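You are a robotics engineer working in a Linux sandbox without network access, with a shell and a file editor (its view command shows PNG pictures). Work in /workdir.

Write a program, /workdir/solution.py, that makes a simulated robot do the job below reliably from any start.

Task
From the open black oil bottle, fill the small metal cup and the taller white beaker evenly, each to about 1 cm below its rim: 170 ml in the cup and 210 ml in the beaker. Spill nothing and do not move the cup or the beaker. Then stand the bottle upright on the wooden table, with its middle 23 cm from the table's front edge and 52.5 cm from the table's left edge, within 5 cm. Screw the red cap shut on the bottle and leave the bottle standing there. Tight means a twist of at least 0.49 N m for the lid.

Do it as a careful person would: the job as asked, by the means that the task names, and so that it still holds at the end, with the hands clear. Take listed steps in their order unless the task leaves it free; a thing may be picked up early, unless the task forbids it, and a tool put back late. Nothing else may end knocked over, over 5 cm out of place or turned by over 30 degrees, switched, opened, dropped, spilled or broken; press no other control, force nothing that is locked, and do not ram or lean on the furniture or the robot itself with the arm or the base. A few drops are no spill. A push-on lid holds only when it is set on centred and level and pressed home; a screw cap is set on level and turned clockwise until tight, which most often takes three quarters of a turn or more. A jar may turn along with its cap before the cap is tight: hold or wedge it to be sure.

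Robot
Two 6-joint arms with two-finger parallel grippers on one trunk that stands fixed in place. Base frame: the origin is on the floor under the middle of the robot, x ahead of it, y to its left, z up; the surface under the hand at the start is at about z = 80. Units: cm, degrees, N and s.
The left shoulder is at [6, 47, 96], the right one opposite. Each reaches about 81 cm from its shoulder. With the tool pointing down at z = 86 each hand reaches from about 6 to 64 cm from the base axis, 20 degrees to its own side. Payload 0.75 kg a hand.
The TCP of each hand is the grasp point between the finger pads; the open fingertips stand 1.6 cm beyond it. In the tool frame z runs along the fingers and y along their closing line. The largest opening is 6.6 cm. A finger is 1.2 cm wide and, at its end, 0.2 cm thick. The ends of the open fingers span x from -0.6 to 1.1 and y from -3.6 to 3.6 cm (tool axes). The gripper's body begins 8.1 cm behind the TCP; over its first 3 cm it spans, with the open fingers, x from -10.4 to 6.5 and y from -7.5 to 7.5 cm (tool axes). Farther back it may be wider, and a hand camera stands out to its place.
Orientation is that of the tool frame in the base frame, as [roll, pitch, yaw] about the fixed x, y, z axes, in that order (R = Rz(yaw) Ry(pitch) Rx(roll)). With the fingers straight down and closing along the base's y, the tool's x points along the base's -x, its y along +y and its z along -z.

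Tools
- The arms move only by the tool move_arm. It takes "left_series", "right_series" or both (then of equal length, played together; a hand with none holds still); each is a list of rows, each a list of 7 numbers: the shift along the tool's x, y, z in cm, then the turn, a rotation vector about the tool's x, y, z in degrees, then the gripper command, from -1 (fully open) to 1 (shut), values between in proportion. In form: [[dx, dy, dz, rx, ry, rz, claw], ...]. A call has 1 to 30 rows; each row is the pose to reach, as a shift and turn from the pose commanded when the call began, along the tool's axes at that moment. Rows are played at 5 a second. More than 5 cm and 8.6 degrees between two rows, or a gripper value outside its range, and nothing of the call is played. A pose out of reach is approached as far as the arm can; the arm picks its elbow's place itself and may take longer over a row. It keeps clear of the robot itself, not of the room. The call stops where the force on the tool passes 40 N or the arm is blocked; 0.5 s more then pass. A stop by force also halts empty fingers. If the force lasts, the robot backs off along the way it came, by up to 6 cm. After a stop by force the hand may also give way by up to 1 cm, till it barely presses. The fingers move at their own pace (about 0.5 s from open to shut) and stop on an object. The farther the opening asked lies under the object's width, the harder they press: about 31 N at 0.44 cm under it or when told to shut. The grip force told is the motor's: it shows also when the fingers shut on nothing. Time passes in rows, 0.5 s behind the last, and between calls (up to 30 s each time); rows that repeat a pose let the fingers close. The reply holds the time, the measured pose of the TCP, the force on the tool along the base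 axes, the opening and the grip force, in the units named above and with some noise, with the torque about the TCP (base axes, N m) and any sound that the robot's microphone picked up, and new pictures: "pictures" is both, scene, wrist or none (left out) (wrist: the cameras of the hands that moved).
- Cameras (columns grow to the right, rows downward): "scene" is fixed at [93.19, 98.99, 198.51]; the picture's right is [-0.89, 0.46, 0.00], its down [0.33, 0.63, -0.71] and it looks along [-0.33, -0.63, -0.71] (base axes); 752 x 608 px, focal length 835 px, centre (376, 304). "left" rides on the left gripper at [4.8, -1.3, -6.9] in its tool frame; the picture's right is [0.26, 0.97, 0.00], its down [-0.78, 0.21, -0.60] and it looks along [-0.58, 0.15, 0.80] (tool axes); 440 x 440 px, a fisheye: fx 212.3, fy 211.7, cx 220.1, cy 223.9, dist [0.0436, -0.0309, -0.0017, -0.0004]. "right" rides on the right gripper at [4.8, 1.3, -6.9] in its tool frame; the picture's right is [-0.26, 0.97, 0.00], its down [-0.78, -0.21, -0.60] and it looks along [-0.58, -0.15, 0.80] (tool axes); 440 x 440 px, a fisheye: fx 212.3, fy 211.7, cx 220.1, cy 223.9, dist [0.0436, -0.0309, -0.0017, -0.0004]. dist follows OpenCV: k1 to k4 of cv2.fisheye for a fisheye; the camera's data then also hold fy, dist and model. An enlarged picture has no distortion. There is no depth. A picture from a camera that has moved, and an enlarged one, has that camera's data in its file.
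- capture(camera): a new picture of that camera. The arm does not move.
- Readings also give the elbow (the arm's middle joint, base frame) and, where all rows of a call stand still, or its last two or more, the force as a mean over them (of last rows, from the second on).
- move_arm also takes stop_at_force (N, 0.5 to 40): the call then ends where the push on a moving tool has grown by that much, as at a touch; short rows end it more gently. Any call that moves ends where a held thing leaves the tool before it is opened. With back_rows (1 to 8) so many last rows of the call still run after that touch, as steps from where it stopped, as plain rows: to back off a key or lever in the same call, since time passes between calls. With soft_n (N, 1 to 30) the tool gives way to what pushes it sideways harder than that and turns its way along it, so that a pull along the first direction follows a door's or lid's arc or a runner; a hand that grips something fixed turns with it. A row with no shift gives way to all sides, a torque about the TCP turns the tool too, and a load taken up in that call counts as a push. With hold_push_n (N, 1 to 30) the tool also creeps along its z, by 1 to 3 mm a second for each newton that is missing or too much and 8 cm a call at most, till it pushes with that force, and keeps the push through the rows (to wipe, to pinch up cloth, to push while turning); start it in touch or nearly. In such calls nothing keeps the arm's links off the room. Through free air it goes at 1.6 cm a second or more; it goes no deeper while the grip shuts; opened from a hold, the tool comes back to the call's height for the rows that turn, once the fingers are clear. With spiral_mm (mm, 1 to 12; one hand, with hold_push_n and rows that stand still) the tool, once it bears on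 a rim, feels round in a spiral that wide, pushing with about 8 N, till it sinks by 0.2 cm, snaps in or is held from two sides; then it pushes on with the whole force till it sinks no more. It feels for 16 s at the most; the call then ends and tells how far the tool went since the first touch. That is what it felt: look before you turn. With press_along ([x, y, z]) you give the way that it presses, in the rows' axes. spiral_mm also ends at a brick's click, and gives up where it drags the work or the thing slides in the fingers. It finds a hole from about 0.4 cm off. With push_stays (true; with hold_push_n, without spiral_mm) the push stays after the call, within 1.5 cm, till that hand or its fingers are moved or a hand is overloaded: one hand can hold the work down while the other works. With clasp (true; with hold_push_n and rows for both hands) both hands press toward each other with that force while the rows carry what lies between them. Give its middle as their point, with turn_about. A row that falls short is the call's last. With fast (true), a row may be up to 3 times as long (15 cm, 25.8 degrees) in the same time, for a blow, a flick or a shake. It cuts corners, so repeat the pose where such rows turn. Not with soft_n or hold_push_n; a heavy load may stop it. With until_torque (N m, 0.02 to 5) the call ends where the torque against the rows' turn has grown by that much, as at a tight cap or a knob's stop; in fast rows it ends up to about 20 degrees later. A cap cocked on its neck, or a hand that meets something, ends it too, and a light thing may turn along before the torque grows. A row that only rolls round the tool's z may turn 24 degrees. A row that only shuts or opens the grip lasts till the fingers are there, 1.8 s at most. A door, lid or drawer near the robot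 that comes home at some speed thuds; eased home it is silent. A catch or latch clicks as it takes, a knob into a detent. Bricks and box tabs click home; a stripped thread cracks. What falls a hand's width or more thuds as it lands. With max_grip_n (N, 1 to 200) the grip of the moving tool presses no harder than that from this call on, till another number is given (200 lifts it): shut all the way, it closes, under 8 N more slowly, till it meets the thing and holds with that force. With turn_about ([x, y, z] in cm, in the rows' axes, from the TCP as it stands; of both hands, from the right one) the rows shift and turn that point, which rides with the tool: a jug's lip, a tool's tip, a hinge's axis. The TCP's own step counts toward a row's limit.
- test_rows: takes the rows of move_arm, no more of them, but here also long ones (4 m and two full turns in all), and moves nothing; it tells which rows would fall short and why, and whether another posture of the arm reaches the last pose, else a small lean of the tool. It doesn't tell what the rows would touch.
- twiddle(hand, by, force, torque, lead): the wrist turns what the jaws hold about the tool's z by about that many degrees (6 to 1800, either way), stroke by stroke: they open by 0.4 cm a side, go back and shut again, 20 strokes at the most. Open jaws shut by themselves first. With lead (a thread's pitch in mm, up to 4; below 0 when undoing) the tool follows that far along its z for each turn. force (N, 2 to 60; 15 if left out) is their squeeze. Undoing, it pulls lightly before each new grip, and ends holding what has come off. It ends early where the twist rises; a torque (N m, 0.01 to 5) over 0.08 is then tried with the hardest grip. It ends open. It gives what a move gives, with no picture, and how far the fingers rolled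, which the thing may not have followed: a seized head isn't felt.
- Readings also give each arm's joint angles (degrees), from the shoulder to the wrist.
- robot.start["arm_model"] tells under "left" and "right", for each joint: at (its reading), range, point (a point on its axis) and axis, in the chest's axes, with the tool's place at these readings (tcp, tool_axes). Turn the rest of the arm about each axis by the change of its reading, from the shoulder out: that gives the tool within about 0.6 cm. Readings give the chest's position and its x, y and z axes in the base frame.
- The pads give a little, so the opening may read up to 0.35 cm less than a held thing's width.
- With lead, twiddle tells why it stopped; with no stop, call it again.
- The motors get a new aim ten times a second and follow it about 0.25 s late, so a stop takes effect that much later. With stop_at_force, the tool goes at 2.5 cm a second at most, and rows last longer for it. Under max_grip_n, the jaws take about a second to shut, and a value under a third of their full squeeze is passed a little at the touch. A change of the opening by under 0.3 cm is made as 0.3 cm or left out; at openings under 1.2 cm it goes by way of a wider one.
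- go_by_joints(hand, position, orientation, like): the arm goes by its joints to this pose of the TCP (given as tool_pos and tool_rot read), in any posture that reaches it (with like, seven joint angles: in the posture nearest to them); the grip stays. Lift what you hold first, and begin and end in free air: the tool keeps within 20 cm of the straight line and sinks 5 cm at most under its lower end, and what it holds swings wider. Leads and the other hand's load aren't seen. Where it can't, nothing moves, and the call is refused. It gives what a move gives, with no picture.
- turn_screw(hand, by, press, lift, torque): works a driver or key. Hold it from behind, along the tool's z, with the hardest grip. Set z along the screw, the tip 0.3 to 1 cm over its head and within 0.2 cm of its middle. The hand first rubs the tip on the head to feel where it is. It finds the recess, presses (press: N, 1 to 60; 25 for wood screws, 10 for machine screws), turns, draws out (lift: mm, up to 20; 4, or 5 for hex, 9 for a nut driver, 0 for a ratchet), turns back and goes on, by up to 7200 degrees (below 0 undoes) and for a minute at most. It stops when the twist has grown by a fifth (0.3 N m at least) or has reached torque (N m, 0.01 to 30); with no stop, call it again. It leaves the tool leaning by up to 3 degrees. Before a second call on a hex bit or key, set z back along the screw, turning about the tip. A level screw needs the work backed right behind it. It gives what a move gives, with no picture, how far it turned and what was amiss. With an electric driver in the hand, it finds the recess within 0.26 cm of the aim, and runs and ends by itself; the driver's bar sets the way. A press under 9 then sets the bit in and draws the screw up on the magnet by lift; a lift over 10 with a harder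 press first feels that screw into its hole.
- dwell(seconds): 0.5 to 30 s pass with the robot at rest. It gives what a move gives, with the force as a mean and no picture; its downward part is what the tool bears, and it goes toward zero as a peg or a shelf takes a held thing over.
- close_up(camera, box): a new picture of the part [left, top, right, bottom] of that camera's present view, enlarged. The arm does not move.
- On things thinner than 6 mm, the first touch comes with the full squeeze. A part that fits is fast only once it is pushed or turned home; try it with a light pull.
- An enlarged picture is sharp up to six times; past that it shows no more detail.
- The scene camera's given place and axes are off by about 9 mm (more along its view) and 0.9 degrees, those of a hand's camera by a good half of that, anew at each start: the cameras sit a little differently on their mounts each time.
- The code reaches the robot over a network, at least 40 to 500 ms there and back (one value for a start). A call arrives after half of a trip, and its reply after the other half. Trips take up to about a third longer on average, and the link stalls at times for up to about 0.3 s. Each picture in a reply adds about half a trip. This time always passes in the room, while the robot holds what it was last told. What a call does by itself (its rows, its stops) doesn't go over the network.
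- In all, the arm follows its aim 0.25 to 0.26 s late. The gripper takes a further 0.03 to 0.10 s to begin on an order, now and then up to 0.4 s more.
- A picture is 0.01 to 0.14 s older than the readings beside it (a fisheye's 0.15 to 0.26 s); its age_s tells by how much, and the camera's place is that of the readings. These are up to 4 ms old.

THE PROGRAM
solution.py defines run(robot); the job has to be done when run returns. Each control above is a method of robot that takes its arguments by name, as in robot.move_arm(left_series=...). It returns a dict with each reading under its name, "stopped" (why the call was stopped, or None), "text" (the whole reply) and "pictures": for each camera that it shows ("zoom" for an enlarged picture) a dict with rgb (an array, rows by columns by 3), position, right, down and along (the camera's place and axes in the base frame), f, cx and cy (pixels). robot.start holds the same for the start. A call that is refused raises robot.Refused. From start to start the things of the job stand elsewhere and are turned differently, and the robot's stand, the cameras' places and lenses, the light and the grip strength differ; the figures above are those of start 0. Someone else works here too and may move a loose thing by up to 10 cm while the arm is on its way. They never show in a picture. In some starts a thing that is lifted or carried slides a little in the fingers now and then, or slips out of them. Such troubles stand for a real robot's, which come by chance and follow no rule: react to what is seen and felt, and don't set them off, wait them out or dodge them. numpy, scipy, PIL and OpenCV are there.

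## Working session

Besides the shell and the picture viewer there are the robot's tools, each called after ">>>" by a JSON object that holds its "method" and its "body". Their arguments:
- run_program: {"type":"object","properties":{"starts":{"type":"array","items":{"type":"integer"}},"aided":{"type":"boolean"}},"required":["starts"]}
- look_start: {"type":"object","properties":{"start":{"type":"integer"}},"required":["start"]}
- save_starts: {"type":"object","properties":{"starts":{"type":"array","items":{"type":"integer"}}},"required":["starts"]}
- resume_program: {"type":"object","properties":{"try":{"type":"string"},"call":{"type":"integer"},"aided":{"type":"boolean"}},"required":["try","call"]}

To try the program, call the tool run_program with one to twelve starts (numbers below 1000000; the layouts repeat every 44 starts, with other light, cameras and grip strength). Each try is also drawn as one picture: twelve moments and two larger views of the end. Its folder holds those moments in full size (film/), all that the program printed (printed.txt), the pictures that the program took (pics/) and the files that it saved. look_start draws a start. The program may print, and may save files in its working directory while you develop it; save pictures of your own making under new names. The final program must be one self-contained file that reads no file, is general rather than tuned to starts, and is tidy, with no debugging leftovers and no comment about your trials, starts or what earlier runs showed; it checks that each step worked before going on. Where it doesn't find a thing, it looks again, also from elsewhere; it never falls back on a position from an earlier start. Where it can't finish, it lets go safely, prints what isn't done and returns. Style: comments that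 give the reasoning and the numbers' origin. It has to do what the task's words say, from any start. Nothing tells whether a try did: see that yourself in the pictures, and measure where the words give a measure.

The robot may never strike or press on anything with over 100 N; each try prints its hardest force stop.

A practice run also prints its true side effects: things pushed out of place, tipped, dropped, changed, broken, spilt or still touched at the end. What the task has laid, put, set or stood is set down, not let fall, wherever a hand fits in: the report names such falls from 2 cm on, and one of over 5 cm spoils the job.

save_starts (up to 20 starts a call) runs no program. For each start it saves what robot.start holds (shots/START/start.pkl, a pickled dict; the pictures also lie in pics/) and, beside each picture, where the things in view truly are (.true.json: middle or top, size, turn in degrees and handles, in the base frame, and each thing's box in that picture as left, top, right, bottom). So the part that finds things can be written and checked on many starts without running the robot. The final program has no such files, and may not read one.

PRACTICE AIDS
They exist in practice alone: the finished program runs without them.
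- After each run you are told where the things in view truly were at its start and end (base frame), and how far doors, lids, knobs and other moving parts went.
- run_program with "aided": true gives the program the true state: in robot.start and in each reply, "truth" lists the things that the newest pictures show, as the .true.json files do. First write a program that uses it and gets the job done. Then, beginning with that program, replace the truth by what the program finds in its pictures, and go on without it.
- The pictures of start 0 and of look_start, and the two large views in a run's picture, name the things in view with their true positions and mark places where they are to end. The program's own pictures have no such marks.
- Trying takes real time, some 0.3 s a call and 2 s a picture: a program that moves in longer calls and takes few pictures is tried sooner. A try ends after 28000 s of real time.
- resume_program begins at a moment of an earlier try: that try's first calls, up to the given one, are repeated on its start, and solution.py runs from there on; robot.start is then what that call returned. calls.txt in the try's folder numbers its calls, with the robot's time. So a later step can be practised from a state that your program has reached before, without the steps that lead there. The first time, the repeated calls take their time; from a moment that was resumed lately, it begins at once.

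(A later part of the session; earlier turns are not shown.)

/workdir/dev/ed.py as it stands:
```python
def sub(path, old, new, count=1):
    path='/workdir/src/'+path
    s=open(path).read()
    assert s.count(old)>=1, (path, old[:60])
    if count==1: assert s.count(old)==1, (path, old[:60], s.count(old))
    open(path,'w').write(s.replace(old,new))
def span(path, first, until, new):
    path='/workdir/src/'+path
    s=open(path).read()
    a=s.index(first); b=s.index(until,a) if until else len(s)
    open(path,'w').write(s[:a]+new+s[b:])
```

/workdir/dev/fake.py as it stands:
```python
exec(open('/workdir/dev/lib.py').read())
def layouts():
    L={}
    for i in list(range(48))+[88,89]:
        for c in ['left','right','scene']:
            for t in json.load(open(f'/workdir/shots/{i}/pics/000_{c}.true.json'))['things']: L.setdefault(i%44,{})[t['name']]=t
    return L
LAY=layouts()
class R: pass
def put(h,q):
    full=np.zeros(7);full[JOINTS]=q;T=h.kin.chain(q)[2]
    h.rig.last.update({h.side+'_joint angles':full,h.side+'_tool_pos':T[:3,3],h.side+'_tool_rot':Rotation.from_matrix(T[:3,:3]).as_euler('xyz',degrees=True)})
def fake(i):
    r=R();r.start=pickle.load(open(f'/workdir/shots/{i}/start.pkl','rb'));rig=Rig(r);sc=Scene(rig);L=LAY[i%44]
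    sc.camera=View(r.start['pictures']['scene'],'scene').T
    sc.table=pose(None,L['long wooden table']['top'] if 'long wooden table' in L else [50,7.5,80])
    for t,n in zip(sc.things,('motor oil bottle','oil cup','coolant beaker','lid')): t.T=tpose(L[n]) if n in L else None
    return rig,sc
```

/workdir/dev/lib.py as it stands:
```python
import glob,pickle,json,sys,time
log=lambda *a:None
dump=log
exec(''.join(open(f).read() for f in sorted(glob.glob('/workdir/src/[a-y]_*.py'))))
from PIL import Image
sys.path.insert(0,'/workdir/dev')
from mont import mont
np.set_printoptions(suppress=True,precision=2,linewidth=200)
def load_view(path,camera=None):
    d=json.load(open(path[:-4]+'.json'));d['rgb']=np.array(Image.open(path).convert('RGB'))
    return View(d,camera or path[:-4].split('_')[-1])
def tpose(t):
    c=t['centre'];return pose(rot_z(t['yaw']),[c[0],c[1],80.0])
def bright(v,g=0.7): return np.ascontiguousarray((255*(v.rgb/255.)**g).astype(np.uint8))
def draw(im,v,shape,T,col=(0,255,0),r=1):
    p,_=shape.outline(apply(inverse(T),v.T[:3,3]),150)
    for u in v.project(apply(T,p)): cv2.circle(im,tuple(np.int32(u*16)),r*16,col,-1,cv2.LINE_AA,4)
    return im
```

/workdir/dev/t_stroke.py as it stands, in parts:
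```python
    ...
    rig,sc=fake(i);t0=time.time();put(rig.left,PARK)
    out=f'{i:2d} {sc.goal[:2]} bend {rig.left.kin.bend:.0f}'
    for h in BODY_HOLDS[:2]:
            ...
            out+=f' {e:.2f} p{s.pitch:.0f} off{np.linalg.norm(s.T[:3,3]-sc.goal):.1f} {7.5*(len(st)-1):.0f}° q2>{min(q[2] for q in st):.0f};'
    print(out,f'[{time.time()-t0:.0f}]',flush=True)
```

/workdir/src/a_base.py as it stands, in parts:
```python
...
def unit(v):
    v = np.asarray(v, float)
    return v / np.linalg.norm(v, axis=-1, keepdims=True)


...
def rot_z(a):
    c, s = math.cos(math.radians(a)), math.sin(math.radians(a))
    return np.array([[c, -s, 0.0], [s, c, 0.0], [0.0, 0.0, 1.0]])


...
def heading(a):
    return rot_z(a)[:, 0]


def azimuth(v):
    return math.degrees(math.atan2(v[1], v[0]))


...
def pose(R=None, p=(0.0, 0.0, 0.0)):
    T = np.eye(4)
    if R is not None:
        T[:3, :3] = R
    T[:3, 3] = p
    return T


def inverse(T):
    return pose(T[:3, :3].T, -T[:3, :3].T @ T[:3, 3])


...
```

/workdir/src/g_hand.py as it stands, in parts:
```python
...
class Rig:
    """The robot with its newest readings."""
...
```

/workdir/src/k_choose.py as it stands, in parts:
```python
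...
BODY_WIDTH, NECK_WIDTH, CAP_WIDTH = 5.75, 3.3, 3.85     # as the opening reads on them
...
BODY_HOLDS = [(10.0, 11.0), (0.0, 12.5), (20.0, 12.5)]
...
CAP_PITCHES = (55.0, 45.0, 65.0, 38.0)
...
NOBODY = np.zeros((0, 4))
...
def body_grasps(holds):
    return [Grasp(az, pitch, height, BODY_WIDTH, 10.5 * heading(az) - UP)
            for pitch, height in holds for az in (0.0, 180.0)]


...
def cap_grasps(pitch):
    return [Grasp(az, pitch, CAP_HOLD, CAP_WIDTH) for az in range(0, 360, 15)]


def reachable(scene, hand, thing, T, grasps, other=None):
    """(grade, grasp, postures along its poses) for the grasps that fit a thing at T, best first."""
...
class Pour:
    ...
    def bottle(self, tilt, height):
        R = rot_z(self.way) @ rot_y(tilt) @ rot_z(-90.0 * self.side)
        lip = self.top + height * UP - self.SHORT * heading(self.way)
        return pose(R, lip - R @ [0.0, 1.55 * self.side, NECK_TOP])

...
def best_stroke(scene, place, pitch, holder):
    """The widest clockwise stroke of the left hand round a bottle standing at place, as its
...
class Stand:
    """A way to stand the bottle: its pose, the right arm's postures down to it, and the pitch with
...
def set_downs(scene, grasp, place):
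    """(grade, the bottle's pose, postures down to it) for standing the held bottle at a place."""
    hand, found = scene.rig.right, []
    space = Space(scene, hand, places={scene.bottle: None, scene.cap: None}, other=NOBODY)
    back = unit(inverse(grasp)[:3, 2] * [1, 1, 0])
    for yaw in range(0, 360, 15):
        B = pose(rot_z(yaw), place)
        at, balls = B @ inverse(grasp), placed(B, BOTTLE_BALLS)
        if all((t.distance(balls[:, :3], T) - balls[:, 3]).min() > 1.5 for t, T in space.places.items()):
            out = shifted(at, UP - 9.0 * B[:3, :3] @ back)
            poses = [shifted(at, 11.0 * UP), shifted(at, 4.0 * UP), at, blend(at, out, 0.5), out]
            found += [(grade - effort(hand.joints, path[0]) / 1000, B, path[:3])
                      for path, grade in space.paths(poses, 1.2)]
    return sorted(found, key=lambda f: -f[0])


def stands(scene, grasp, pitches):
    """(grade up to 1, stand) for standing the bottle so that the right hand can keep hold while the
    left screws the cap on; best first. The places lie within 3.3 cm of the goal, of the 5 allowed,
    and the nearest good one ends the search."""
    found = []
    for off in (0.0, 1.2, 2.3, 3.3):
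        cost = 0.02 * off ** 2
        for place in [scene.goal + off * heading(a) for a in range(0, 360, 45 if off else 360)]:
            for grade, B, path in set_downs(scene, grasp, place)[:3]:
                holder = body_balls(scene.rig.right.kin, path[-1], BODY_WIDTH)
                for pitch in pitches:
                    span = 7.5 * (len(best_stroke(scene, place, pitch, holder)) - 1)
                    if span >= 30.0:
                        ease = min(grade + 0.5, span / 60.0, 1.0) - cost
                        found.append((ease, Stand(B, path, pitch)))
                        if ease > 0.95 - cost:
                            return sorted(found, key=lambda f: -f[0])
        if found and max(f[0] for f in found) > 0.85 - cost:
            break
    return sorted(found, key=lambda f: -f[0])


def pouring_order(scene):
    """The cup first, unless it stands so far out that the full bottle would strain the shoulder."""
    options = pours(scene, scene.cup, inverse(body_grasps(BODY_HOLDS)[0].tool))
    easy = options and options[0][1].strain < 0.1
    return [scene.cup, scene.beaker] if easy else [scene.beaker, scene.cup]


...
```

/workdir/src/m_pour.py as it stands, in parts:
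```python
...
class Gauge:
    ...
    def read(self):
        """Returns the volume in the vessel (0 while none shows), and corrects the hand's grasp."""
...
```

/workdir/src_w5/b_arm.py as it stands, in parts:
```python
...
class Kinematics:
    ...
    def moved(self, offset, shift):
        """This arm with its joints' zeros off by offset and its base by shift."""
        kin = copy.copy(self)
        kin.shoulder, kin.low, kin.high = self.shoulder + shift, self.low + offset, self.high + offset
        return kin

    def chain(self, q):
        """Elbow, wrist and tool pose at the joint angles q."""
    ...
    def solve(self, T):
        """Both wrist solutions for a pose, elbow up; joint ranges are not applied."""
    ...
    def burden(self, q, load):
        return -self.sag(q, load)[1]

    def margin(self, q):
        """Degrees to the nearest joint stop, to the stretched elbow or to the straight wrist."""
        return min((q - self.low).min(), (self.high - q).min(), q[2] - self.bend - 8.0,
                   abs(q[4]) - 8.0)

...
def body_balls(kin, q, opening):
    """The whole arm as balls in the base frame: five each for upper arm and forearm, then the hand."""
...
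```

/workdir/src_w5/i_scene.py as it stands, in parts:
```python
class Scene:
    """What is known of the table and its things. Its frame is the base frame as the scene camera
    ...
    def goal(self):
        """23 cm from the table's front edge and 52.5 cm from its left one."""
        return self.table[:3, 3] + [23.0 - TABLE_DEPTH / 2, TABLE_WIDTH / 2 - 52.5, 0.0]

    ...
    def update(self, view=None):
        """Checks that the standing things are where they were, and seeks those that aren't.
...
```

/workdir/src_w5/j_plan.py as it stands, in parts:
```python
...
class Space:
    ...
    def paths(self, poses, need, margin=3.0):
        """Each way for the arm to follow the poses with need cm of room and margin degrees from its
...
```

```bash
cd /workdir; for s in 468 470; do echo == $s; grep -v "tilt " runs/035_start$s/log.txt | cut -c1-200; done; grep -h "^\[[0-9 ]*\] [0-9]*:" runs/035*/log.txt | cut -c1-330 | grep -E ":0\.[3-9]|:1\."; grep -h "TEXT\|SETB\|TRUTH" runs/035_start{20,483,452,479}/log.txt | cut -c1-200
```

```text
== 468
[11 2] travel right 0 21 [ 45.  32.  67.  32.  46. -49.]
[18 16] off [ 0.82 -0.76  0.  ] cam [  75. -104.  183.] [array([-0.2, -0.3, -0.4,  0.3, -1.6, -0.9, -0.5, -0.6, -0.2]), array([-1.1,  0.4,  0.3,  3.1,  3.3,  2.5,  2.2, -0.2,  0.7])]
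[18 16] bottle [31.99  6.45] [-0.04 -0.1 ] 1.0
[18 16] cup [57.24  2.28] [-0.09  0.04] 
[18 16] beaker [52.42 -9.01] [-0.1   0.04] 
[18 16] cap [34.77 21.65] [-0.05  0.01] 
[20 16] holds {(10.0, 11.0): 0.4, (0.0, 12.5): 0.36, (20.0, 12.5): -9.0} []
[21 16] handover 1.65 left (10.0, 11.0) [36.98746924  1.4478789 ] 177.32837280097255
[21 16] travel right 0 20 [ -5. -14.  86.   0.  88.   0.]
[24 32] travel left 0 29 [  99.   18.  137. -100.   74.  156.]
[32 44] sight bottle 0.81 1.0 [ 0.08 -0.05] 0.9
[35 51] at l tcp [31.28  6.79 91.63] op 6.6 0.0 [31.2, 7.3, 91.1] 154.0 0 False 
[36 53] shut l tcp [31.29  6.77 91.65] op 5.72 32.8 [31.2, 7.2, 91.2] 155.0 0 False 
[37 55] lifted l tcp [31.26  7.07 93.06] op 5.72 33.1 [31.1, 7.6, 92.5] 155.0 1 True 
[38 58] carried l tcp [36.32  1.64 93.81] op 5.72 32.9 [36.3, 2.3, 93.4] 178.0 0 True 
[40 58] track 0.98 0.83 [-0.2 -0.2 -0.1 -0.3]
[47 71] down 1.18 l tcp [36.49  1.44 91.5 ] op 5.72 32.9 [36.5, 2.0, 91.2] 178.0 0 True 
[52 79] travel left 0 45 [ -5. -14.  86.   0.  88.   0.]
[61 92] holds {(10.0, 11.0): 0.31, (0.0, 12.5): 0.25, (20.0, 12.5): -9.0} [(0.69, (10.0, 11.0)), (0.65, (10.0, 11.0)), (0.66, (0.0, 12.5)), (0.55, (0.0, 12.5))]
[61 92] travel right 0 45 [ 89.  44.  82. -81.  85. 125.]
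[73 112] sight bottle 0.77 1.0 [0.1  0.09] 0.6
[77 121] at r tcp [36.31  1.21 91.4 ] op 6.6 0.0 [36.5, 2.0, 91.1] 178.0 0 False 
[78 123] shut r tcp [36.33  1.2  91.41] op 5.72 32.7 [36.5, 2.0, 91.2] 178.0 0 False 
[79 125] lifted r tcp [36.47  1.26 93.23] op 5.72 33.1 [36.7, 2.0, 93.0] 178.0 0 True 
[80 125] pours beaker [(1.2, 322.5, -1, 1.0, 2.5, 0.0), (1.2, 330.0, -1, 1.0, 2.5, 0.0), (1.19, 337.5, -1, 1.0, 2.5, 0.0), (1.19, 345.0, -1, 0.93, 2.5, 0.0)]
[80 125] travel right 0 23 [ 36.  17. 103. -40. -25.  34.]
[92 142] track 0.87 0.51 [-0.3 -0.5 -0.2 -3.2]
[178 219] settled beaker 207.4 v 0.99 1.00 b 0.98 0.39 [-0.4 -0.1 -0.3 -0.1] depth 1.34
[181 229] saved first 181
[182 229] pours cup [(0.89, 337.5, -1, 1.0, 5.0, 0.0), (0.83, 337.5, -1, 1.0, 5.0, 0.0), (0.74, 330.0, -1, 1.0, 5.0, 0.0), (0.68, 330.0, -1, 1.0, 5.0, 0.0)]
[182 229] travel right 0 12 [ 38.  41.  67. -80. -30.  73.]
[189 238] track 0.91 0.40 [-0.3 -0.5 -0.3 -0.6]
[249 295] settled cup 168.7 v 0.94 1.00 b 1.00 0.31 [-0.5 -0.1 -0.4 -0.2] depth 0.89
[252 305] saved second 252
[253 305] UNFINISHED the left hand can't both take the cap and screw it on
[253 305] travel right 0 16 [ 65.  52.  52. -97.  25. 102.]
[260 312] track 0.90 0.86 [ 0.2 -0.2  0.3  0.1]
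[267 326] down 1.44 r tcp [43.84 15.81 91.4 ] op 5.69 32.5 [44.0, 17.0, 91.2] -141.0 1 True 
[272 334] travel right 0 34 [ -5. -14.  86.   0.  88.   0.]
[282 347] MEASURE cup depth 0.89 V 169 (match 0.94 seen 0.99) beaker depth 1.34 V 207 (match 0.99 seen 0.99)
[282 347] END ["the left hand can't both take the cap and screw it on; the job ended there", 'the bottle is not seen standing at its place', 'the cap is not seen on the bottle']
== 470
[13 2] travel left 0 17 [ 40.  11. 100.  42.  39. -63.]
[17 16] off [0.56 0.8  0.  ] cam [ 79.  61. 189.] [array([ 0.4,  0.4,  0.2,  1.2,  0.3, -2.5,  0.7, -0.3,  0. ]), array([ 0.1,  0. , -0. , -0.9,  0.6, -1.5,  0.8,  0.6,  0. ])]
[17 16] bottle [ 26.3  -17.33] [ 0.04 -0.03] -0.9
[17 16] cup [ 66.33 -22.65] [-0.03 -0.05] 
[17 16] beaker [ 38.04 -28.39] [-0.02 -0.09] 
[17 16] cap [29.53 -6.12] [-0.03 -0.11] 
[19 16] holds {(10.0, 11.0): 0.97, (0.0, 12.5): 0.78, (20.0, 12.5): 0.97} [(0.82, (20.0, 12.5)), (0.55, (20.0, 12.5)), (0.46, (10.0, 11.0)), (0.28, (10.0, 11.0)), (0.38, (0.0, 12.5))]
[19 16] travel left 0 19 [ -5. -14.  86.   0.  88.   0.]
[22 31] travel right 0 42 [108.  16. 123. -61.  89. 142.]
[32 44] sight bottle 0.88 0.97 [ 0.03 -0.05] 2.7
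[36 53] at r tcp [ 25.52 -17.45  93.  ] op 6.6 0.2 [25.7, -18.1, 91.1] -3.0 0 False 
[37 55] shut r tcp [ 25.52 -17.44  93.02] op 5.71 33.4 [25.7, -18.1, 91.2] -3.0 0 False 
[38 57] lifted r tcp [ 25.51 -17.43  94.88] op 5.71 32.9 [25.7, -18.1, 93.0] -3.0 0 True 
[39 57] pours cup [(1.21, 75.0, -1, 1.0, 2.5, 0.0), (1.21, 82.5, -1, 1.0, 2.5, 0.0), (1.2, 67.5, -1, 0.83, 2.5, 0.0), (1.2, 60.0, -1, 0.83, 2.5, 0.0)]
[39 57] travel right 0 25 [ 34.  28.  79. -78.  46.  94.]
[52 74] track 0.88 0.46 [-0.  -0.1 -0.1  0.3]
[130 144] settled cup 162.5 v 0.97 1.00 b 0.98 0.49 [-0.1 -0.  -0.2  0.3] depth 1.10
[151 165] settled cup 168.7 v 0.97 1.00 b 0.97 0.50 [-0.1 -0.  -0.2  0.4] depth 0.89
[154 174] saved first 154
[155 174] pours beaker [(1.23, 52.5, -1, 1.0, 2.5, 0.0), (1.23, 60.0, -1, 1.0, 2.5, 0.0), (1.22, 67.5, -1, 1.0, 2.5, 0.0), (1.22, 75.0, -1, 1.0, 2.5, 0.0)]
[155 174] travel right 0 13 [ 63.  -2. 119. -68.  90. 119.]
[166 188] track 1.00 0.37 [ 0.1  0.  -0.2  1.1]
[232 250] settled beaker 208.3 v 1.00 1.00 b 0.97 0.46 [-0.2  0.  -0.3  0.4] depth 1.31
[235 260] saved second 235
[236 260] UNFINISHED the left hand can't both take the cap and screw it on
[236 260] travel right 0 7 [ 64.  15. 108. -86.  58. 117.]
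[242 266] track 0.96 0.83 [-0.4  0.3  0.   0.3]
[248 279] down 0.83 r tcp [ 42.75 -11.83  93.01] op 5.7 33.0 [43.0, -12.5, 91.1] -1.0 0 True 
[253 287] travel right 0 39 [ -5. -14.  86.   0.  88.   0.]
[262 296] MEASURE cup depth 0.89 V 169 (match 0.99 seen 1.00) beaker depth 1.28 V 209 (match 0.98 seen 1.00)
[262 296] END ["the left hand can't both take the cap and screw it on; the job ended there", 'the cap is not seen on the bottle']
[338 465] 240:0.07(0.06/0.22/3.84) 255:0.36(-0.28/0.46/3.84) 270:0.82(-0.7/0.96/3.84) 285:0.71(-0.77/0.65/3.84) 300:0.85(-0.88/0.84/3.84) l tcp [ 42.94  -2.36 103.08] op 3.84 32.2 [43.3, -2.2, 101.6] -108.0 1 True 
[280 443] 261:0.51(-0.4/0.63/3.82) 275:0.58(-0.61/0.56/3.72) 289:0.58(-0.6/0.58/3.52) l tcp [ 48.9    1.15 103.1 ] op 3.52 33.0 [47.7, 2.4, 101.7] -73.0 2 True 
[350 486] 14:-0.01(-0.05/-0.01/3.84) 28:0.40(-0.42/0.44/3.84) 41:0.73(-0.67/0.85/3.84) 55:0.86(-0.77/1.0/3.85) 69:0.79(-0.62/1.01/3.76) l tcp [ 44.85  -0.53 102.99] op 3.76 30.2 [43.6, -2.8, 101.6] -107.0 1 True 
[326 493] 195:0.01(-0.14/-0.07/3.78) 210:0.10(-0.23/0.01/3.78) 225:0.10(-0.12/0.13/3.78) 240:0.14(-0.15/0.18/3.78) 255:0.39(-0.43/0.4/3.78) 270:0.63(-0.67/0.65/3.78) l tcp [ 45.06   3.96 102.86] op 3.78 32.6 [43.6, 2.8, 101.6] -101.0 0 True 
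[333 510] 285:0.89(-0.94/0.91/3.78) 300:0.52(-0.59/0.51/3.73) l tcp [ 44.89   3.9  102.86] op 3.73 28.7 [43.1, 3.1, 101.6] -103.0 1 True 
[288 459]    TRUTH moved lid [47.9, 2.1, 101.7] [48.1, 1.5, 101.6] -73.0 0 [array([49.,  1., 95.]), array([ 40.,  50., 118.])]
[332 457] SETBACK close_bottle the left arm can't follow the cap round
```

View /workdir/runs/035_start468/film.png

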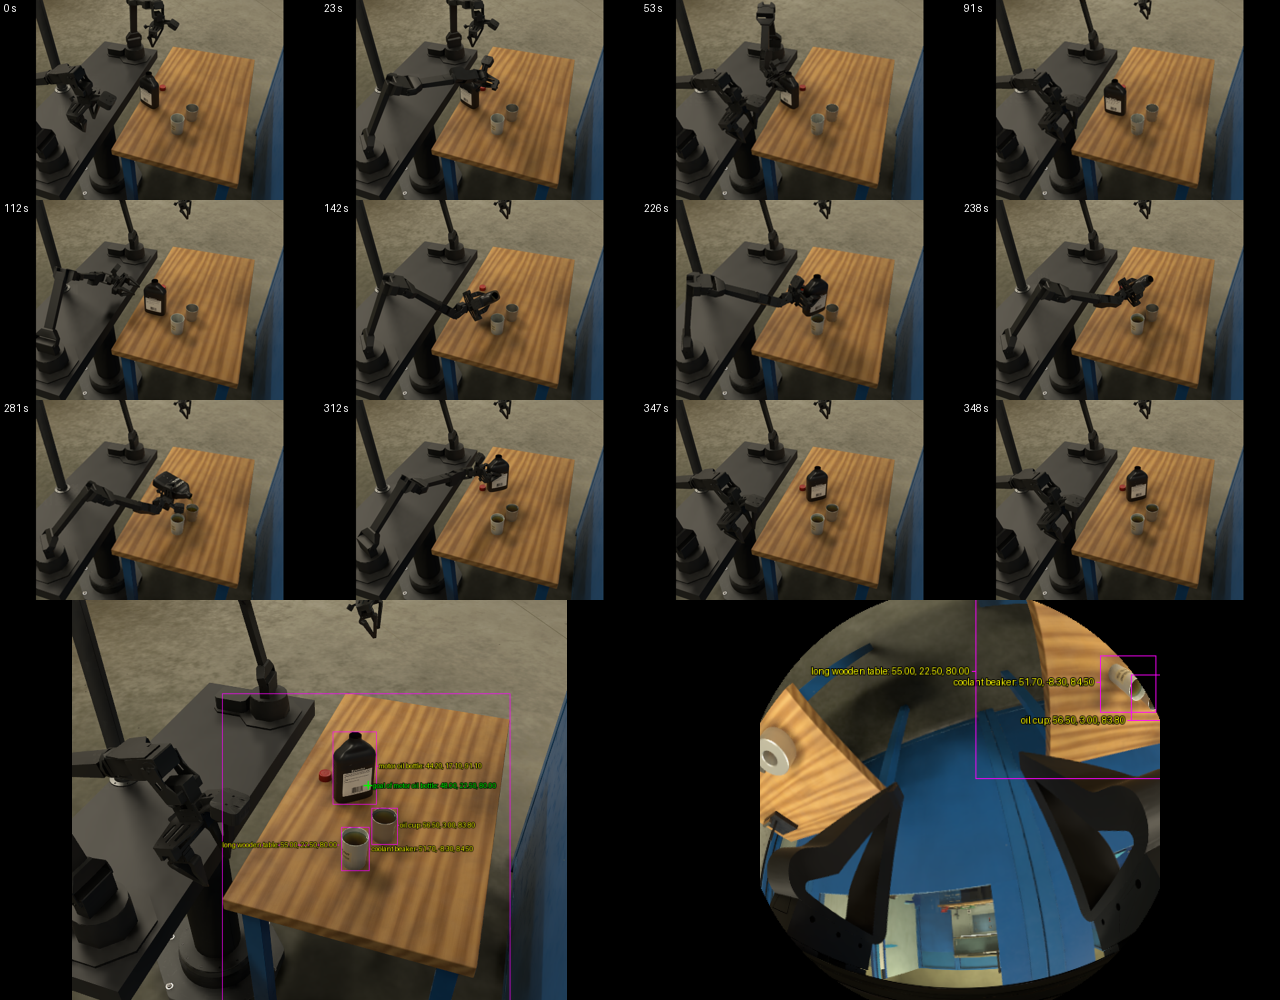

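```bash
cd /workdir && cat > dev/ck.py <<'E'
exec(open('/workdir/dev/fake.py').read())
import warnings,base64,zlib;warnings.simplefilter('ignore')
DBG={}
def load_ck(path):
    exec(open(path).read(),globals())
    d=pickle.loads(zlib.decompress(base64.b64decode(CHECKPOINT)))
    class Old: start=d['start']
    rig=Rig(Old); rig.last=d['last']; sc=Scene(rig); sc.__dict__.update(d['scene'])
    for t,T in zip(sc.things,d['things']): t.__dict__.update(T)
    for h,s in zip(rig.hands,d['hands']):
        h.__dict__.update(s); h.kin=h.nominal.moved(h.errors[:6],h.errors[6:]); h.held=getattr(sc,s['held']) if s['held'] else None
    return rig,sc
E
cat > dev/t_ck.py <<'E'
exec(open('/workdir/dev/ck.py').read())
for f in ['runs/035_start468/ck_second_252.txt','runs/035_start470/ck_second_235.txt']:
    rig,sc=load_ck(f)
    print(f,sc.goal,rig.right.errors,rig.left.errors,sc.bottle.weight,rig.right.kin.upper,rig.right.kin.fore,rig.right.kin.hand,rig.right.kin.low,rig.right.kin.high)
    for p in CAP_PITCHES:
        w=reachable(sc,rig.left,sc.cap,sc.cap.T,cap_grasps(p),NOBODY); s=stands(sc,rig.right.grasp,[p])
        print(p,[round(x[0],2) for x in w[:3]],[round(x[0],2) for x in s[:3]])
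    hand=rig.right;grasp=hand.grasp
    if '468' in f:
      for off in (2.3,3.3,4.0):
        place=sc.goal+off*unit((hand.kin.shoulder-sc.goal)*[1,1,0])
        for yaw in range(0,360,5):
            at=pose(rot_z(yaw),place)@inverse(grasp)
            for q in hand.kin.solve(at):
                if hand.kin.margin(q)>-8: print(off,yaw,q.round(),round(hand.kin.margin(q),1),round(hand.kin.burden(q,0),2),round(hand.kin.burden(q,sc.bottle.weight),2))
E
python3 dev/t_ck.py 2>&1 | sed 's/np.float64//g' | cut -c1-250
```

```text
runs/035_start468/ck_second_252.txt [48.82 21.74 80.  ] [ 0.27 -0.09 -0.35  0.23 -2.43 -0.29 -0.41 -0.97  0.19] [-1.07  0.88 -1.06  2.94  4.03  2.75  1.87 -0.27  0.46] 0.27275427507757743 30.582390357851363 29.99428278855822 19.97042313021935 [-174.7
55.0 [0.91, 0.91, 0.91] []
45.0 [0.91, 0.91, 0.9] []
65.0 [0.91, 0.91, 0.91] []
38.0 [0.9, 0.9, 0.9] []
2.3 45 [ 63.  74.  24. -82.  18.  85.] -4.2 1.94 2.31
2.3 45 [ 63.  74.  24.  98. -18. -95.] -4.2 1.94 2.31
2.3 50 [ 61.  71.  30. -94.  11.  97.] -1.2 1.93 2.3
2.3 50 [ 61.  71.  30.  86. -11. -83.] -1.2 1.93 2.3
2.3 55 [  59.   70.   33. -119.    5.  120.] -3.1 1.93 2.3
2.3 55 [ 59.  70.  33.  61.  -5. -60.] -3.1 1.93 2.3
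2.3 60 [  58.   70.   33.  138.    3. -139.] -4.6 1.93 2.29
2.3 60 [ 58.  70.  33. -42.  -3.  41.] -4.6 1.93 2.29
2.3 65 [  56.   70.   31.  100.    9. -102.] -0.5 1.93 2.3
2.3 65 [ 56.  70.  31. -80.  -9.  78.] -0.5 1.93 2.3
2.3 70 [ 54.  73.  27.  86.  15. -89.] -2.8 1.94 2.3
2.3 70 [ 54.  73.  27. -94. -15.  91.] -2.8 1.94 2.3
3.3 40 [ 64.  72.  29. -89.  24.  93.] -1.7 1.92 2.28
3.3 40 [ 64.  72.  29.  91. -24. -87.] -1.7 1.92 2.28
3.3 45 [  63.   68.   36. -101.   18.  104.] 1.5 1.91 2.27
3.3 45 [ 63.  68.  36.  79. -18. -76.] 1.5 1.91 2.27
3.3 50 [  61.   67.   39. -117.   12.  119.] 3.4 1.91 2.27
3.3 50 [ 61.  67.  39.  63. -12. -61.] 3.4 1.91 2.27
3.3 55 [  59.   66.   41. -147.    8.  148.] -0.1 1.9 2.26
3.3 55 [ 59.  66.  41.  33.  -8. -32.] -0.1 1.9 2.26
3.3 60 [  58.   65.   42.  161.    7. -162.] -0.8 1.9 2.26
3.3 60 [ 58.  65.  42. -19.  -7.  18.] -0.8 1.9 2.26
3.3 65 [  56.   66.   40.  124.   11. -126.] 2.8 1.9 2.27
3.3 65 [ 56.  66.  40. -56. -11.  54.] 2.8 1.9 2.27
3.3 70 [  54.   68.   37.  105.   16. -109.] 2.3 1.91 2.27
3.3 70 [ 54.  68.  37. -75. -16.  71.] 2.3 1.91 2.27
3.3 75 [ 53.  70.  32.  93.  22. -97.] -0.3 1.92 2.28
3.3 75 [ 53.  70.  32. -87. -22.  83.] -0.3 1.92 2.28
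3.3 80 [ 51.  75.  21.  81.  29. -85.] -5.6 1.93 2.29
3.3 80 [ 51.  75.  21. -99. -29.  95.] -5.6 1.93 2.29
4.0 35 [ 66.  72.  27. -87.  30.  92.] -2.6 1.92 2.28
4.0 35 [ 66.  72.  27.  93. -30. -88.] -2.6 1.92 2.28
4.0 40 [ 64.  68.  36. -97.  24. 102.] 1.8 1.91 2.26
4.0 40 [ 64.  68.  36.  83. -24. -78.] 1.8 1.91 2.26
4.0 45 [  63.   66.   41. -109.   19.  113.] 4.3 1.89 2.25
4.0 45 [ 63.  66.  41.  71. -19. -67.] 4.3 1.89 2.25
4.0 50 [  61.   64.   44. -126.   14.  129.] 5.6 1.89 2.25
4.0 50 [ 61.  64.  44.  54. -14. -51.] 5.6 1.89 2.25
4.0 55 [  59.   63.   46. -154.   10.  155.] 2.0 1.88 2.24
4.0 55 [ 59.  63.  46.  26. -10. -25.] 2.0 1.88 2.24
4.0 60 [  58.   63.   46.  166.    9. -166.] 1.5 1.88 2.24
4.0 60 [ 58.  63.  46. -14.  -9.  14.] 1.5 1.88 2.24
4.0 65 [  56.   64.   45.  133.   12. -136.] 4.4 1.88 2.24
4.0 65 [ 56.  64.  45. -47. -12.  44.] 4.4 1.88 2.24
4.0 70 [  54.   65.   43.  114.   17. -117.] 4.9 1.89 2.25
4.0 70 [ 54.  65.  43. -66. -17.  63.] 4.9 1.89 2.25
4.0 75 [  53.   67.   38.  101.   22. -106.] 2.8 1.9 2.26
4.0 75 [ 53.  67.  38. -79. -22.  74.] 2.8 1.9 2.26
4.0 80 [ 51.  71.  31.  90.  28. -96.] -0.6 1.91 2.27
4.0 80 [ 51.  71.  31. -90. -28.  84.] -0.6 1.91 2.27
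runs/035_start470/ck_second_235.txt [ 43.56 -11.7   80.  ] [ 0.05 -0.18  0.32  0.3   0.94 -3.14  0.95  0.62  0.17] [ 0.08  0.02 -0.   -0.87  0.63 -1.5   0.79  0.63  0.05] 0.2719467487110038 30.58814639692965 30.000223332502042 19.98042291844695 [-174
55.0 [0.87, 0.87, (0.86)] []
45.0 [0.87, 0.87, 0.83] []
65.0 [0.87, 0.87, 0.86] []
38.0 [0.87, 0.87, 0.83] []
```

```bash
cd /workdir && cat > dev/t_ck.py <<'E'
exec(open('/workdir/dev/ck.py').read())
rig,sc=load_ck('runs/035_start470/ck_second_235.txt')
hand=rig.right
for grasp in (hand.grasp,hand.taken,inverse(body_grasps([(20.,12.5)])[0].tool),inverse(body_grasps([(20.,12.5)])[1].tool)):
  print(inverse(grasp)[:3,3])
  for off in (0,1.2,3.3):
    place=sc.goal+off*unit((rig.left.kin.shoulder-sc.goal)*[1,1,0])
    sd=set_downs(sc,grasp,place)
    print(off,[(round(g,2),round(azimuth(B[:3,0])),round(azimuth(hand.kin.chain(p[-1])[2][:3,2])),[7.5*(len(best_stroke(sc,place,pt,body_balls(hand.kin,p[-1],BODY_WIDTH)))-1) for pt in (45.,38.)]) for g,B,p in sd[:12]])
  print([(round(a,2),s.pitch) for a,s in stands(sc,grasp,CAP_PITCHES)])
E
python3 dev/t_ck.py 2>&1 | sed 's/np.float64//g' | cut -c1-450
```

```text
[ 0.57  0.02 12.71]
0 [(0.96, 180, 0, [-7.5, -7.5]), (0.96, -165, 15, [-7.5, -7.5]), (0.95, 165, -15, [-7.5, -7.5]), (0.93, 150, -30, [-7.5, -7.5]), (0.85, -75, 105, [-7.5, 45.0]), (0.84, -165, 15, [-7.5, -7.5]), (0.84, -60, 120, [-7.5, 45.0]), (0.84, -75, 105, [-7.5, 45.0]), (0.83, 180, 0, [-7.5, -7.5]), (0.81, 165, -15, [-7.5, -7.5]), ((0.6), -150, 30, [-7.5, -7.5]), ((0.59), 135, -45, [-7.5, -7.5])]
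1.2 [(0.96, 180, 0, [-7.5, -7.5]), (0.96, -165, 15, [-7.5, -7.5]), (0.95, 165, -15, [-7.5, -7.5]), (0.93, 150, -30, [-7.5, -7.5]), (0.85, -75, 105, [30.0, 60.0]), (0.84, -60, 120, [30.0, 60.0]), (0.84, -75, 105, [30.0, 60.0]), (0.84, -165, 15, [-7.5, -7.5]), (0.82, 180, 0, [-7.5, -7.5]), (0.81, 165, -15, [-7.5, -7.5]), ((0.68), -150, 30, [-7.5, -7.5]), ((0.68), -150, 30, [-7.5, -7.5])]
3.3 [(0.96, -165, 15, [-7.5, -7.5]), (0.96, 180, 0, [-7.5, -7.5]), (0.94, 165, -15, [-7.5, -7.5]), (0.92, 150, -30, [-7.5, -7.5]), (0.85, -75, 105, [60.0, 67.5]), (0.84, -75, 105, [60.0, 67.5]), (0.84, -60, 120, [60.0, 75.0]), ((0.84), -150, 30, [-7.5, -7.5]), (0.84, -165, 15, [-7.5, -7.5]), (0.82, 180, 0, [-7.5, -7.5]), (0.81, 165, -15, [-7.5, -7.5]), ((0.8), -150, 30, [-7.5, -7.5])]
[]
[ 0.8  -0.   13.02]
0 [(0.96, 180, 0, [-7.5, -7.5]), (0.96, -165, 15, [-7.5, -7.5]), (0.95, 165, -15, [-7.5, -7.5]), (0.93, 150, -30, [-7.5, -7.5]), (0.85, -75, 105, [-7.5, 45.0]), (0.84, -165, 15, [-7.5, -7.5]), (0.84, -60, 120, [-7.5, 45.0]), (0.84, -75, 105, [-7.5, 45.0]), (0.83, 180, 0, [-7.5, -7.5]), (0.81, 165, -15, [-7.5, -7.5]), ((0.63), -150, 30, [-7.5, -7.5]), ((0.59), 135, -45, [-7.5, -7.5])]
1.2 [(0.96, 180, 0, [-7.5, -7.5]), (0.96, -165, 15, [-7.5, -7.5]), (0.95, 165, -15, [-7.5, -7.5]), (0.92, 150, -30, [-7.5, -7.5]), (0.85, -75, 105, [30.0, 60.0]), (0.84, -60, 120, [30.0, 60.0]), (0.84, -75, 105, [30.0, 60.0]), (0.84, -165, 15, [-7.5, -7.5]), (0.82, 180, 0, [-7.5, -7.5]), (0.81, 165, -15, [-7.5, -7.5]), ((0.74), -150, 30, [-7.5, -7.5]), ((0.65), -150, 30, [-7.5, -7.5])]
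3.3 [(0.96, -165, 15, [-7.5, -7.5]), (0.96, 180, 0, [-7.5, -7.5]), (0.94, 165, -15, [-7.5, -7.5]), (0.92, 150, -30, [-7.5, -7.5]), ((0.87), -150, 30, [-7.5, 0.0]), (0.85, -75, 105, [60.0, 75.0]), (0.84, -75, 105, [60.0, 75.0]), (0.84, -60, 120, [60.0, 75.0]), (0.84, -165, 15, [-7.5, -7.5]), (0.82, 180, 0, [-7.5, -7.5]), (0.8, 165, -15, [-7.5, -7.5]), ((0.78), -150, 30, [-7.5, 0.0])]
[]
[-0.84  0.   13.12]
0 [(0.96, 0, 0, [-7.5, -7.5]), (0.96, 15, 15, [-7.5, -7.5]), (0.95, -15, -15, [-7.5, -7.5]), (0.93, -30, -30, [-7.5, -7.5]), (0.85, 105, 105, [-7.5, 45.0]), (0.84, 120, 120, [-7.5, 45.0]), (0.84, 15, 15, [-7.5, -7.5]), (0.84, 105, 105, [-7.5, 45.0]), (0.83, 0, 0, [-7.5, -7.5]), (0.81, -15, -15, [-7.5, -7.5]), ((0.65), 30, 30, [-7.5, -7.5]), ((0.6), -45, -45, [-7.5, -7.5])]
1.2 [(0.96, 0, 0, [-7.5, -7.5]), (0.96, 15, 15, [-7.5, -7.5]), (0.95, -15, -15, [-7.5, -7.5]), (0.92, -30, -30, [-7.5, -7.5]), (0.85, 105, 105, [30.0, 60.0]), (0.84, 120, 120, [30.0, 60.0]), (0.84, 105, 105, [30.0, 60.0]), (0.84, 15, 15, [-7.5, -7.5]), (0.82, 0, 0, [-7.5, -7.5]), (0.81, -15, -15, [-7.5, -7.5]), ((0.73), 30, 30, [-7.5, -7.5]), ((0.65), 30, 30, [-7.5, -7.5])]
3.3 [(0.96, 15, 15, [-7.5, -7.5]), (0.96, 0, 0, [-7.5, -7.5]), (0.94, -15, -15, [-7.5, -7.5]), (0.92, -30, -30, [-7.5, -7.5]), ((0.87), 30, 30, [-7.5, 0.0]), (0.85, 105, 105, [60.0, 75.0]), (0.84, 105, 105, [60.0, 75.0]), (0.84, 120, 120, [60.0, 75.0]), (0.84, 15, 15, [-7.5, -7.5]), (0.82, 0, 0, [-7.5, -7.5]), (0.8, -15, -15, [-7.5, -7.5]), ((0.78), 30, 30, [-7.5, 0.0])]
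[]
[ 0.84 -0.   13.12]
0 [(0.96, 180, 0, [-7.5, -7.5]), (0.96, -165, 15, [-7.5, -7.5]), (0.95, 165, -15, [-7.5, -7.5]), (0.93, 150, -30, [-7.5, -7.5]), (0.85, -75, 105, [-7.5, 45.0]), (0.84, -60, 120, [-7.5, 45.0]), (0.84, -165, 15, [-7.5, -7.5]), (0.84, -75, 105, [-7.5, 45.0]), (0.83, 180, 0, [-7.5, -7.5]), (0.81, 165, -15, [-7.5, -7.5]), ((0.65), -150, 30, [-7.5, -7.5]), ((0.6), 135, -45, [-7.5, -7.5])]
1.2 [(0.96, 180, 0, [-7.5, -7.5]), (0.96, -165, 15, [-7.5, -7.5]), (0.95, 165, -15, [-7.5, -7.5]), (0.92, 150, -30, [-7.5, -7.5]), (0.85, -75, 105, [30.0, 60.0]), (0.84, -60, 120, [30.0, 60.0]), (0.84, -75, 105, [30.0, 60.0]), (0.84, -165, 15, [-7.5, -7.5]), (0.82, 180, 0, [-7.5, -7.5]), (0.81, 165, -15, [-7.5, -7.5]), ((0.73), -150, 30, [-7.5, -7.5]), ((0.65), -150, 30, [-7.5, -7.5])]
3.3 [(0.96, -165, 15, [-7.5, -7.5]), (0.96, 180, 0, [-7.5, -7.5]), (0.94, 165, -15, [-7.5, -7.5]), (0.92, 150, -30, [-7.5, -7.5]), ((0.87), -150, 30, [-7.5, 0.0]), (0.85, -75, 105, [60.0, 75.0]), (0.84, -75, 105, [60.0, 75.0]), (0.84, -60, 120, [60.0, 75.0]), (0.84, -165, 15, [-7.5, -7.5]), (0.82, 180, 0, [-7.5, -7.5]), (0.8, 165, -15, [-7.5, -7.5]), ((0.78), -150, 30, [-7.5, 0.0])]
[]
```

```bash
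cd /workdir && python3 - <<'E'
exec(open('/workdir/dev/ed.py').read())
sub('k_choose.py',"""    for yaw in range(0, 360, 15):
        B = pose(rot_z(yaw), place)""","""    for yaw in np.arange(0.0, 360.0, 7.5):
        B = pose(rot_z(yaw), place)""")
sub('k_choose.py',"""                      for path, grade in space.paths(poses, 1.2)]
    return sorted(found, key=lambda f: -f[0])


def stands""","""                      for path, grade in space.paths(poses, 1.2, 1.0)]
    return sorted(found, key=lambda f: -f[0])


def stands""")
span('k_choose.py','''    found = []
    for off in (0.0, 1.2, 2.3, 3.3):''','def pouring_order','''    kin, found = scene.rig.right.kin, []
    inward = azimuth(kin.shoulder - scene.goal)
    for off in (0.0, 1.2, 2.3, 3.3):
        cost = 0.02 * off ** 2
        for place in [scene.goal + off * heading(inward + a) for a in range(0, 360, 45 if off else 360)]:
            usable = [pitch for pitch in pitches if len(best_stroke(scene, place, pitch, NOBODY)) > 4]
            for grade, B, path in set_downs(scene, grasp, place) if usable else []:
                if found and min(grade + 0.5, 1.0) - cost < max(f[0] for f in found) - 0.1:
                    break
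                holder = body_balls(kin, path[-1], BODY_WIDTH)
                for pitch in usable:
                    span = 7.5 * (len(best_stroke(scene, place, pitch, holder)) - 1)
                    if span >= 30.0:
                        ease = min(grade + 0.5, span / 60.0, 1.0) - cost
                        found.append((ease, Stand(B, path, pitch)))
                        if ease > 0.95 - cost:
                            return sorted(found, key=lambda f: -f[0])
        if found and max(f[0] for f in found) > 0.85 - cost:
            break
    return sorted(found, key=lambda f: -f[0])


''')
E
cat > dev/t_stand.py <<'E'
exec(open('/workdir/dev/fake.py').read())
import warnings;warnings.simplefilter('ignore')
PARK=np.array([-10,-35,115,0,90,0.])
rng=np.random.default_rng(1)
for i in eval(sys.argv[1]):
  for k in range(int(sys.argv[2])):
    rig,sc=fake(i);t0=time.time();put(rig.left,PARK)
    for h in rig.hands:
        h.errors=rng.normal(0,1,9)*[.8,.8,.8,2,1.5,2,.4,.4,.3]*(k>0);h.kin=h.nominal.moved(h.errors[:6],h.errors[6:])
    out=f'{i:2d} {sc.goal[:2]}'
    for h in BODY_HOLDS:
        g=inverse(body_grasps([h])[0].tool); out+=' |'
        o=stands(sc,g,CAP_PITCHES)
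        if not o: out+='   -   ';continue
        e,s=o[0]
        st=best_stroke(sc,s.T[:3,3],s.pitch,body_balls(rig.right.kin,s.path[-1],BODY_WIDTH))
        out+=f' {e:.2f} p{s.pitch:.0f} off{np.linalg.norm(s.T[:3,3]-sc.goal):.1f} {7.5*(len(st)-1):.0f}° m{min(map(rig.right.kin.margin,s.path)):.1f} q{s.path[-1][1:5].round()}'
    print(out,f'[{time.time()-t0:.0f}]',flush=True)
E
(python3 dev/t_stand.py "[28]" 12 > /tmp/a.txt & python3 dev/t_stand.py "[30]" 5 > /tmp/b.txt;  python3 dev/t_stand.py "[1,3,7,12]" 2 >> /tmp/b.txt; wait); cat /tmp/a.txt /tmp/b.txt
```

```text
28 [48.  22.5] | 0.50 p55 off3.3 82° m6.4 q[  64.   44. -110.   20.] | 0.50 p55 off3.3 90° m6.7 q[ 63.  49. -29. -25.] |   -    [3]
28 [48.  22.5] | 0.35 p55 off3.3 90° m3.6 q[ 66.  39. 111.  13.] | 0.29 p55 off3.3 90° m2.6 q[ 67.  41. -35. -22.] |   -    [2]
28 [48.  22.5] | 0.39 p55 off2.3 90° m2.1 q[ 67.  38. 110.  12.] | 0.40 p55 off3.3 90° m4.8 q[ 64.  48.  23. -23.] |   -    [3]
28 [48.  22.5] | 0.49 p55 off3.3 82° m6.2 q[  63.   45. -111.   20.] | 0.49 p55 off3.3 90° m6.4 q[ 63.  50. -29. -25.] |   -    [3]
28 [48.  22.5] | 0.49 p55 off3.3 82° m6.2 q[  64.   43. -109.   20.] | 0.49 p55 off3.3 90° m6.5 q[ 64.  48. -29. -25.] |   -    [3]
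28 [48.  22.5] | 0.53 p55 off3.3 75° m7.0 q[  63.   44. -109.   20.] | 0.51 p55 off3.3 90° m7.0 q[ 63.  49. -29. -25.] |   -    [3]
28 [48.  22.5] | 0.51 p55 off3.3 82° m6.6 q[  63.   44. -110.   20.] | 0.51 p55 off3.3 90° m6.8 q[ 63.  49. -29. -25.] |   -    [3]
28 [48.  22.5] | 0.53 p55 off3.3 82° m7.0 q[  63.   44. -111.   20.] | 0.52 p55 off3.3 90° m7.2 q[ 63.  49. -29. -25.] |   -    [3]
28 [48.  22.5] | 0.49 p55 off3.3 82° m6.2 q[  63.   44. -108.   20.] | 0.50 p55 off3.3 90° m6.7 q[ 63.  49. -28. -25.] |   -    [3]
28 [48.  22.5] | 0.49 p55 off3.3 82° m6.1 q[  64.   43. -109.   19.] | 0.48 p55 off3.3 90° m6.4 q[ 64.  48. -30. -25.] |   -    [3]
28 [48.  22.5] | 0.51 p55 off3.3 82° m6.7 q[  63.   43. -108.   19.] | 0.51 p55 off3.3 90° m6.9 q[ 63.  48. -30. -24.] |   -    [3]
28 [48.  22.5] | 0.46 p55 off2.3 90° m3.6 q[ 66.  39. 111.  13.] | 0.45 p55 off3.3 90° m5.8 q[ 63.  48. -30. -24.] |   -    [3]
30 [ 43.  -12.5] | 0.89 p38 off2.3 60° m22.3 q[48. 76. 77. 91.] | 0.89 p38 off2.3 60° m19.7 q[50. 76. 85. 97.] | 0.89 p38 off2.3 60° m36.4 q[34. 93. 78. 72.] [5]
30 [ 43.  -12.5] | 0.97 p38 off1.2 60° m20.7 q[49. 73. 77. 92.] | 0.97 p38 off1.2 60° m18.1 q[52. 73. 85. 98.] | 0.97 p38 off1.2 60° m34.9 q[35. 90. 77. 73.] [2]
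30 [ 43.  -12.5] | 0.89 p38 off2.3 60° m20.7 q[48. 76. 77. 91.] | 0.89 p38 off2.3 60° m18.1 q[51. 75. 85. 97.] | 0.89 p38 off2.3 60° m38.6 q[30. 99. 84. 65.] [4]
30 [ 43.  -12.5] | 0.89 p38 off2.3 60° m21.9 q[47. 77. 77. 91.] | 0.89 p38 off2.3 60° m19.3 q[50. 76. 85. 97.] | 0.89 p38 off2.3 60° m39.7 q[ 29. 100.  84.  65.] [4]
30 [ 43.  -12.5] | 0.89 p38 off2.3 60° m22.5 q[48. 76. 77. 91.] | 0.89 p38 off2.3 60° m19.8 q[51. 76. 85. 97.] | 0.89 p38 off2.3 60° m36.6 q[34. 92. 78. 72.] [5]
 1 [43.  -2.5] | 0.88 p45 off0.0 52° m19.8 q[  31.  111. -138.   49.] | 1.00 p55 off0.0 68° m21.5 q[ 48.  80. -97.  81.] | 1.00 p55 off0.0 75° m21.2 q[49. 63. 72. 82.] [1]
 1 [43.  -2.5] | 1.00 p38 off0.0 60° m22.8 q[  33.  108. -138.   47.] | 1.00 p55 off0.0 75° m23.7 q[  46.   85. -104.   75.] | 1.00 p55 off0.0 75° m18.0 q[52. 57. 71. 83.] [1]
 3 [43.  17.5] | 1.00 p55 off0.0 75° m12.6 q[  57.   56. -110.   32.] | 1.00 p55 off0.0 90° m13.6 q[  56.   63. -142.   36.] | 1.00 p55 off0.0 68° m15.2 q[55. 52. 78. 29.] [0]
 3 [43.  17.5] | 1.00 p55 off0.0 82° m12.6 q[  54.   62. -126.   26.] | 1.00 p55 off0.0 90° m13.3 q[  56.   64. -142.   36.] | 1.00 p55 off0.0 68° m14.9 q[54. 52. 78. 29.] [0]
 7 [48.  12.5] | 1.00 p55 off0.0 75° m15.9 q[  52.   67. -126.   30.] | 1.00 p55 off0.0 90° m16.9 q[ 52.  71.  24. -36.] | 1.00 p55 off0.0 60° m17.6 q[50. 61. 87. 26.] [0]
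 7 [48.  12.5] | 1.00 p55 off0.0 68° m15.7 q[  55.   62. -110.   36.] | 1.00 p55 off0.0 90° m16.6 q[  54.   68. -140.   39.] | 1.00 p55 off0.0 60° m17.7 q[50. 60. 86. 26.] [0]
12 [48.   2.5] | 1.00 p55 off0.0 90° m22.3 q[ 48.  77. 102.  56.] | 1.00 p55 off0.0 90° m23.5 q[ 47.  84. 122.  58.] | 1.00 p38 off0.0 60° m30.2 q[40. 81. 94. 42.] [0]
12 [48.   2.5] | 1.00 p55 off0.0 90° m22.8 q[ 48.  76. 102.  56.] | 1.00 p55 off0.0 90° m23.9 q[ 47.  84. 122.  58.] | 1.00 p38 off0.0 60° m30.6 q[40. 81. 93. 42.] [0]
```

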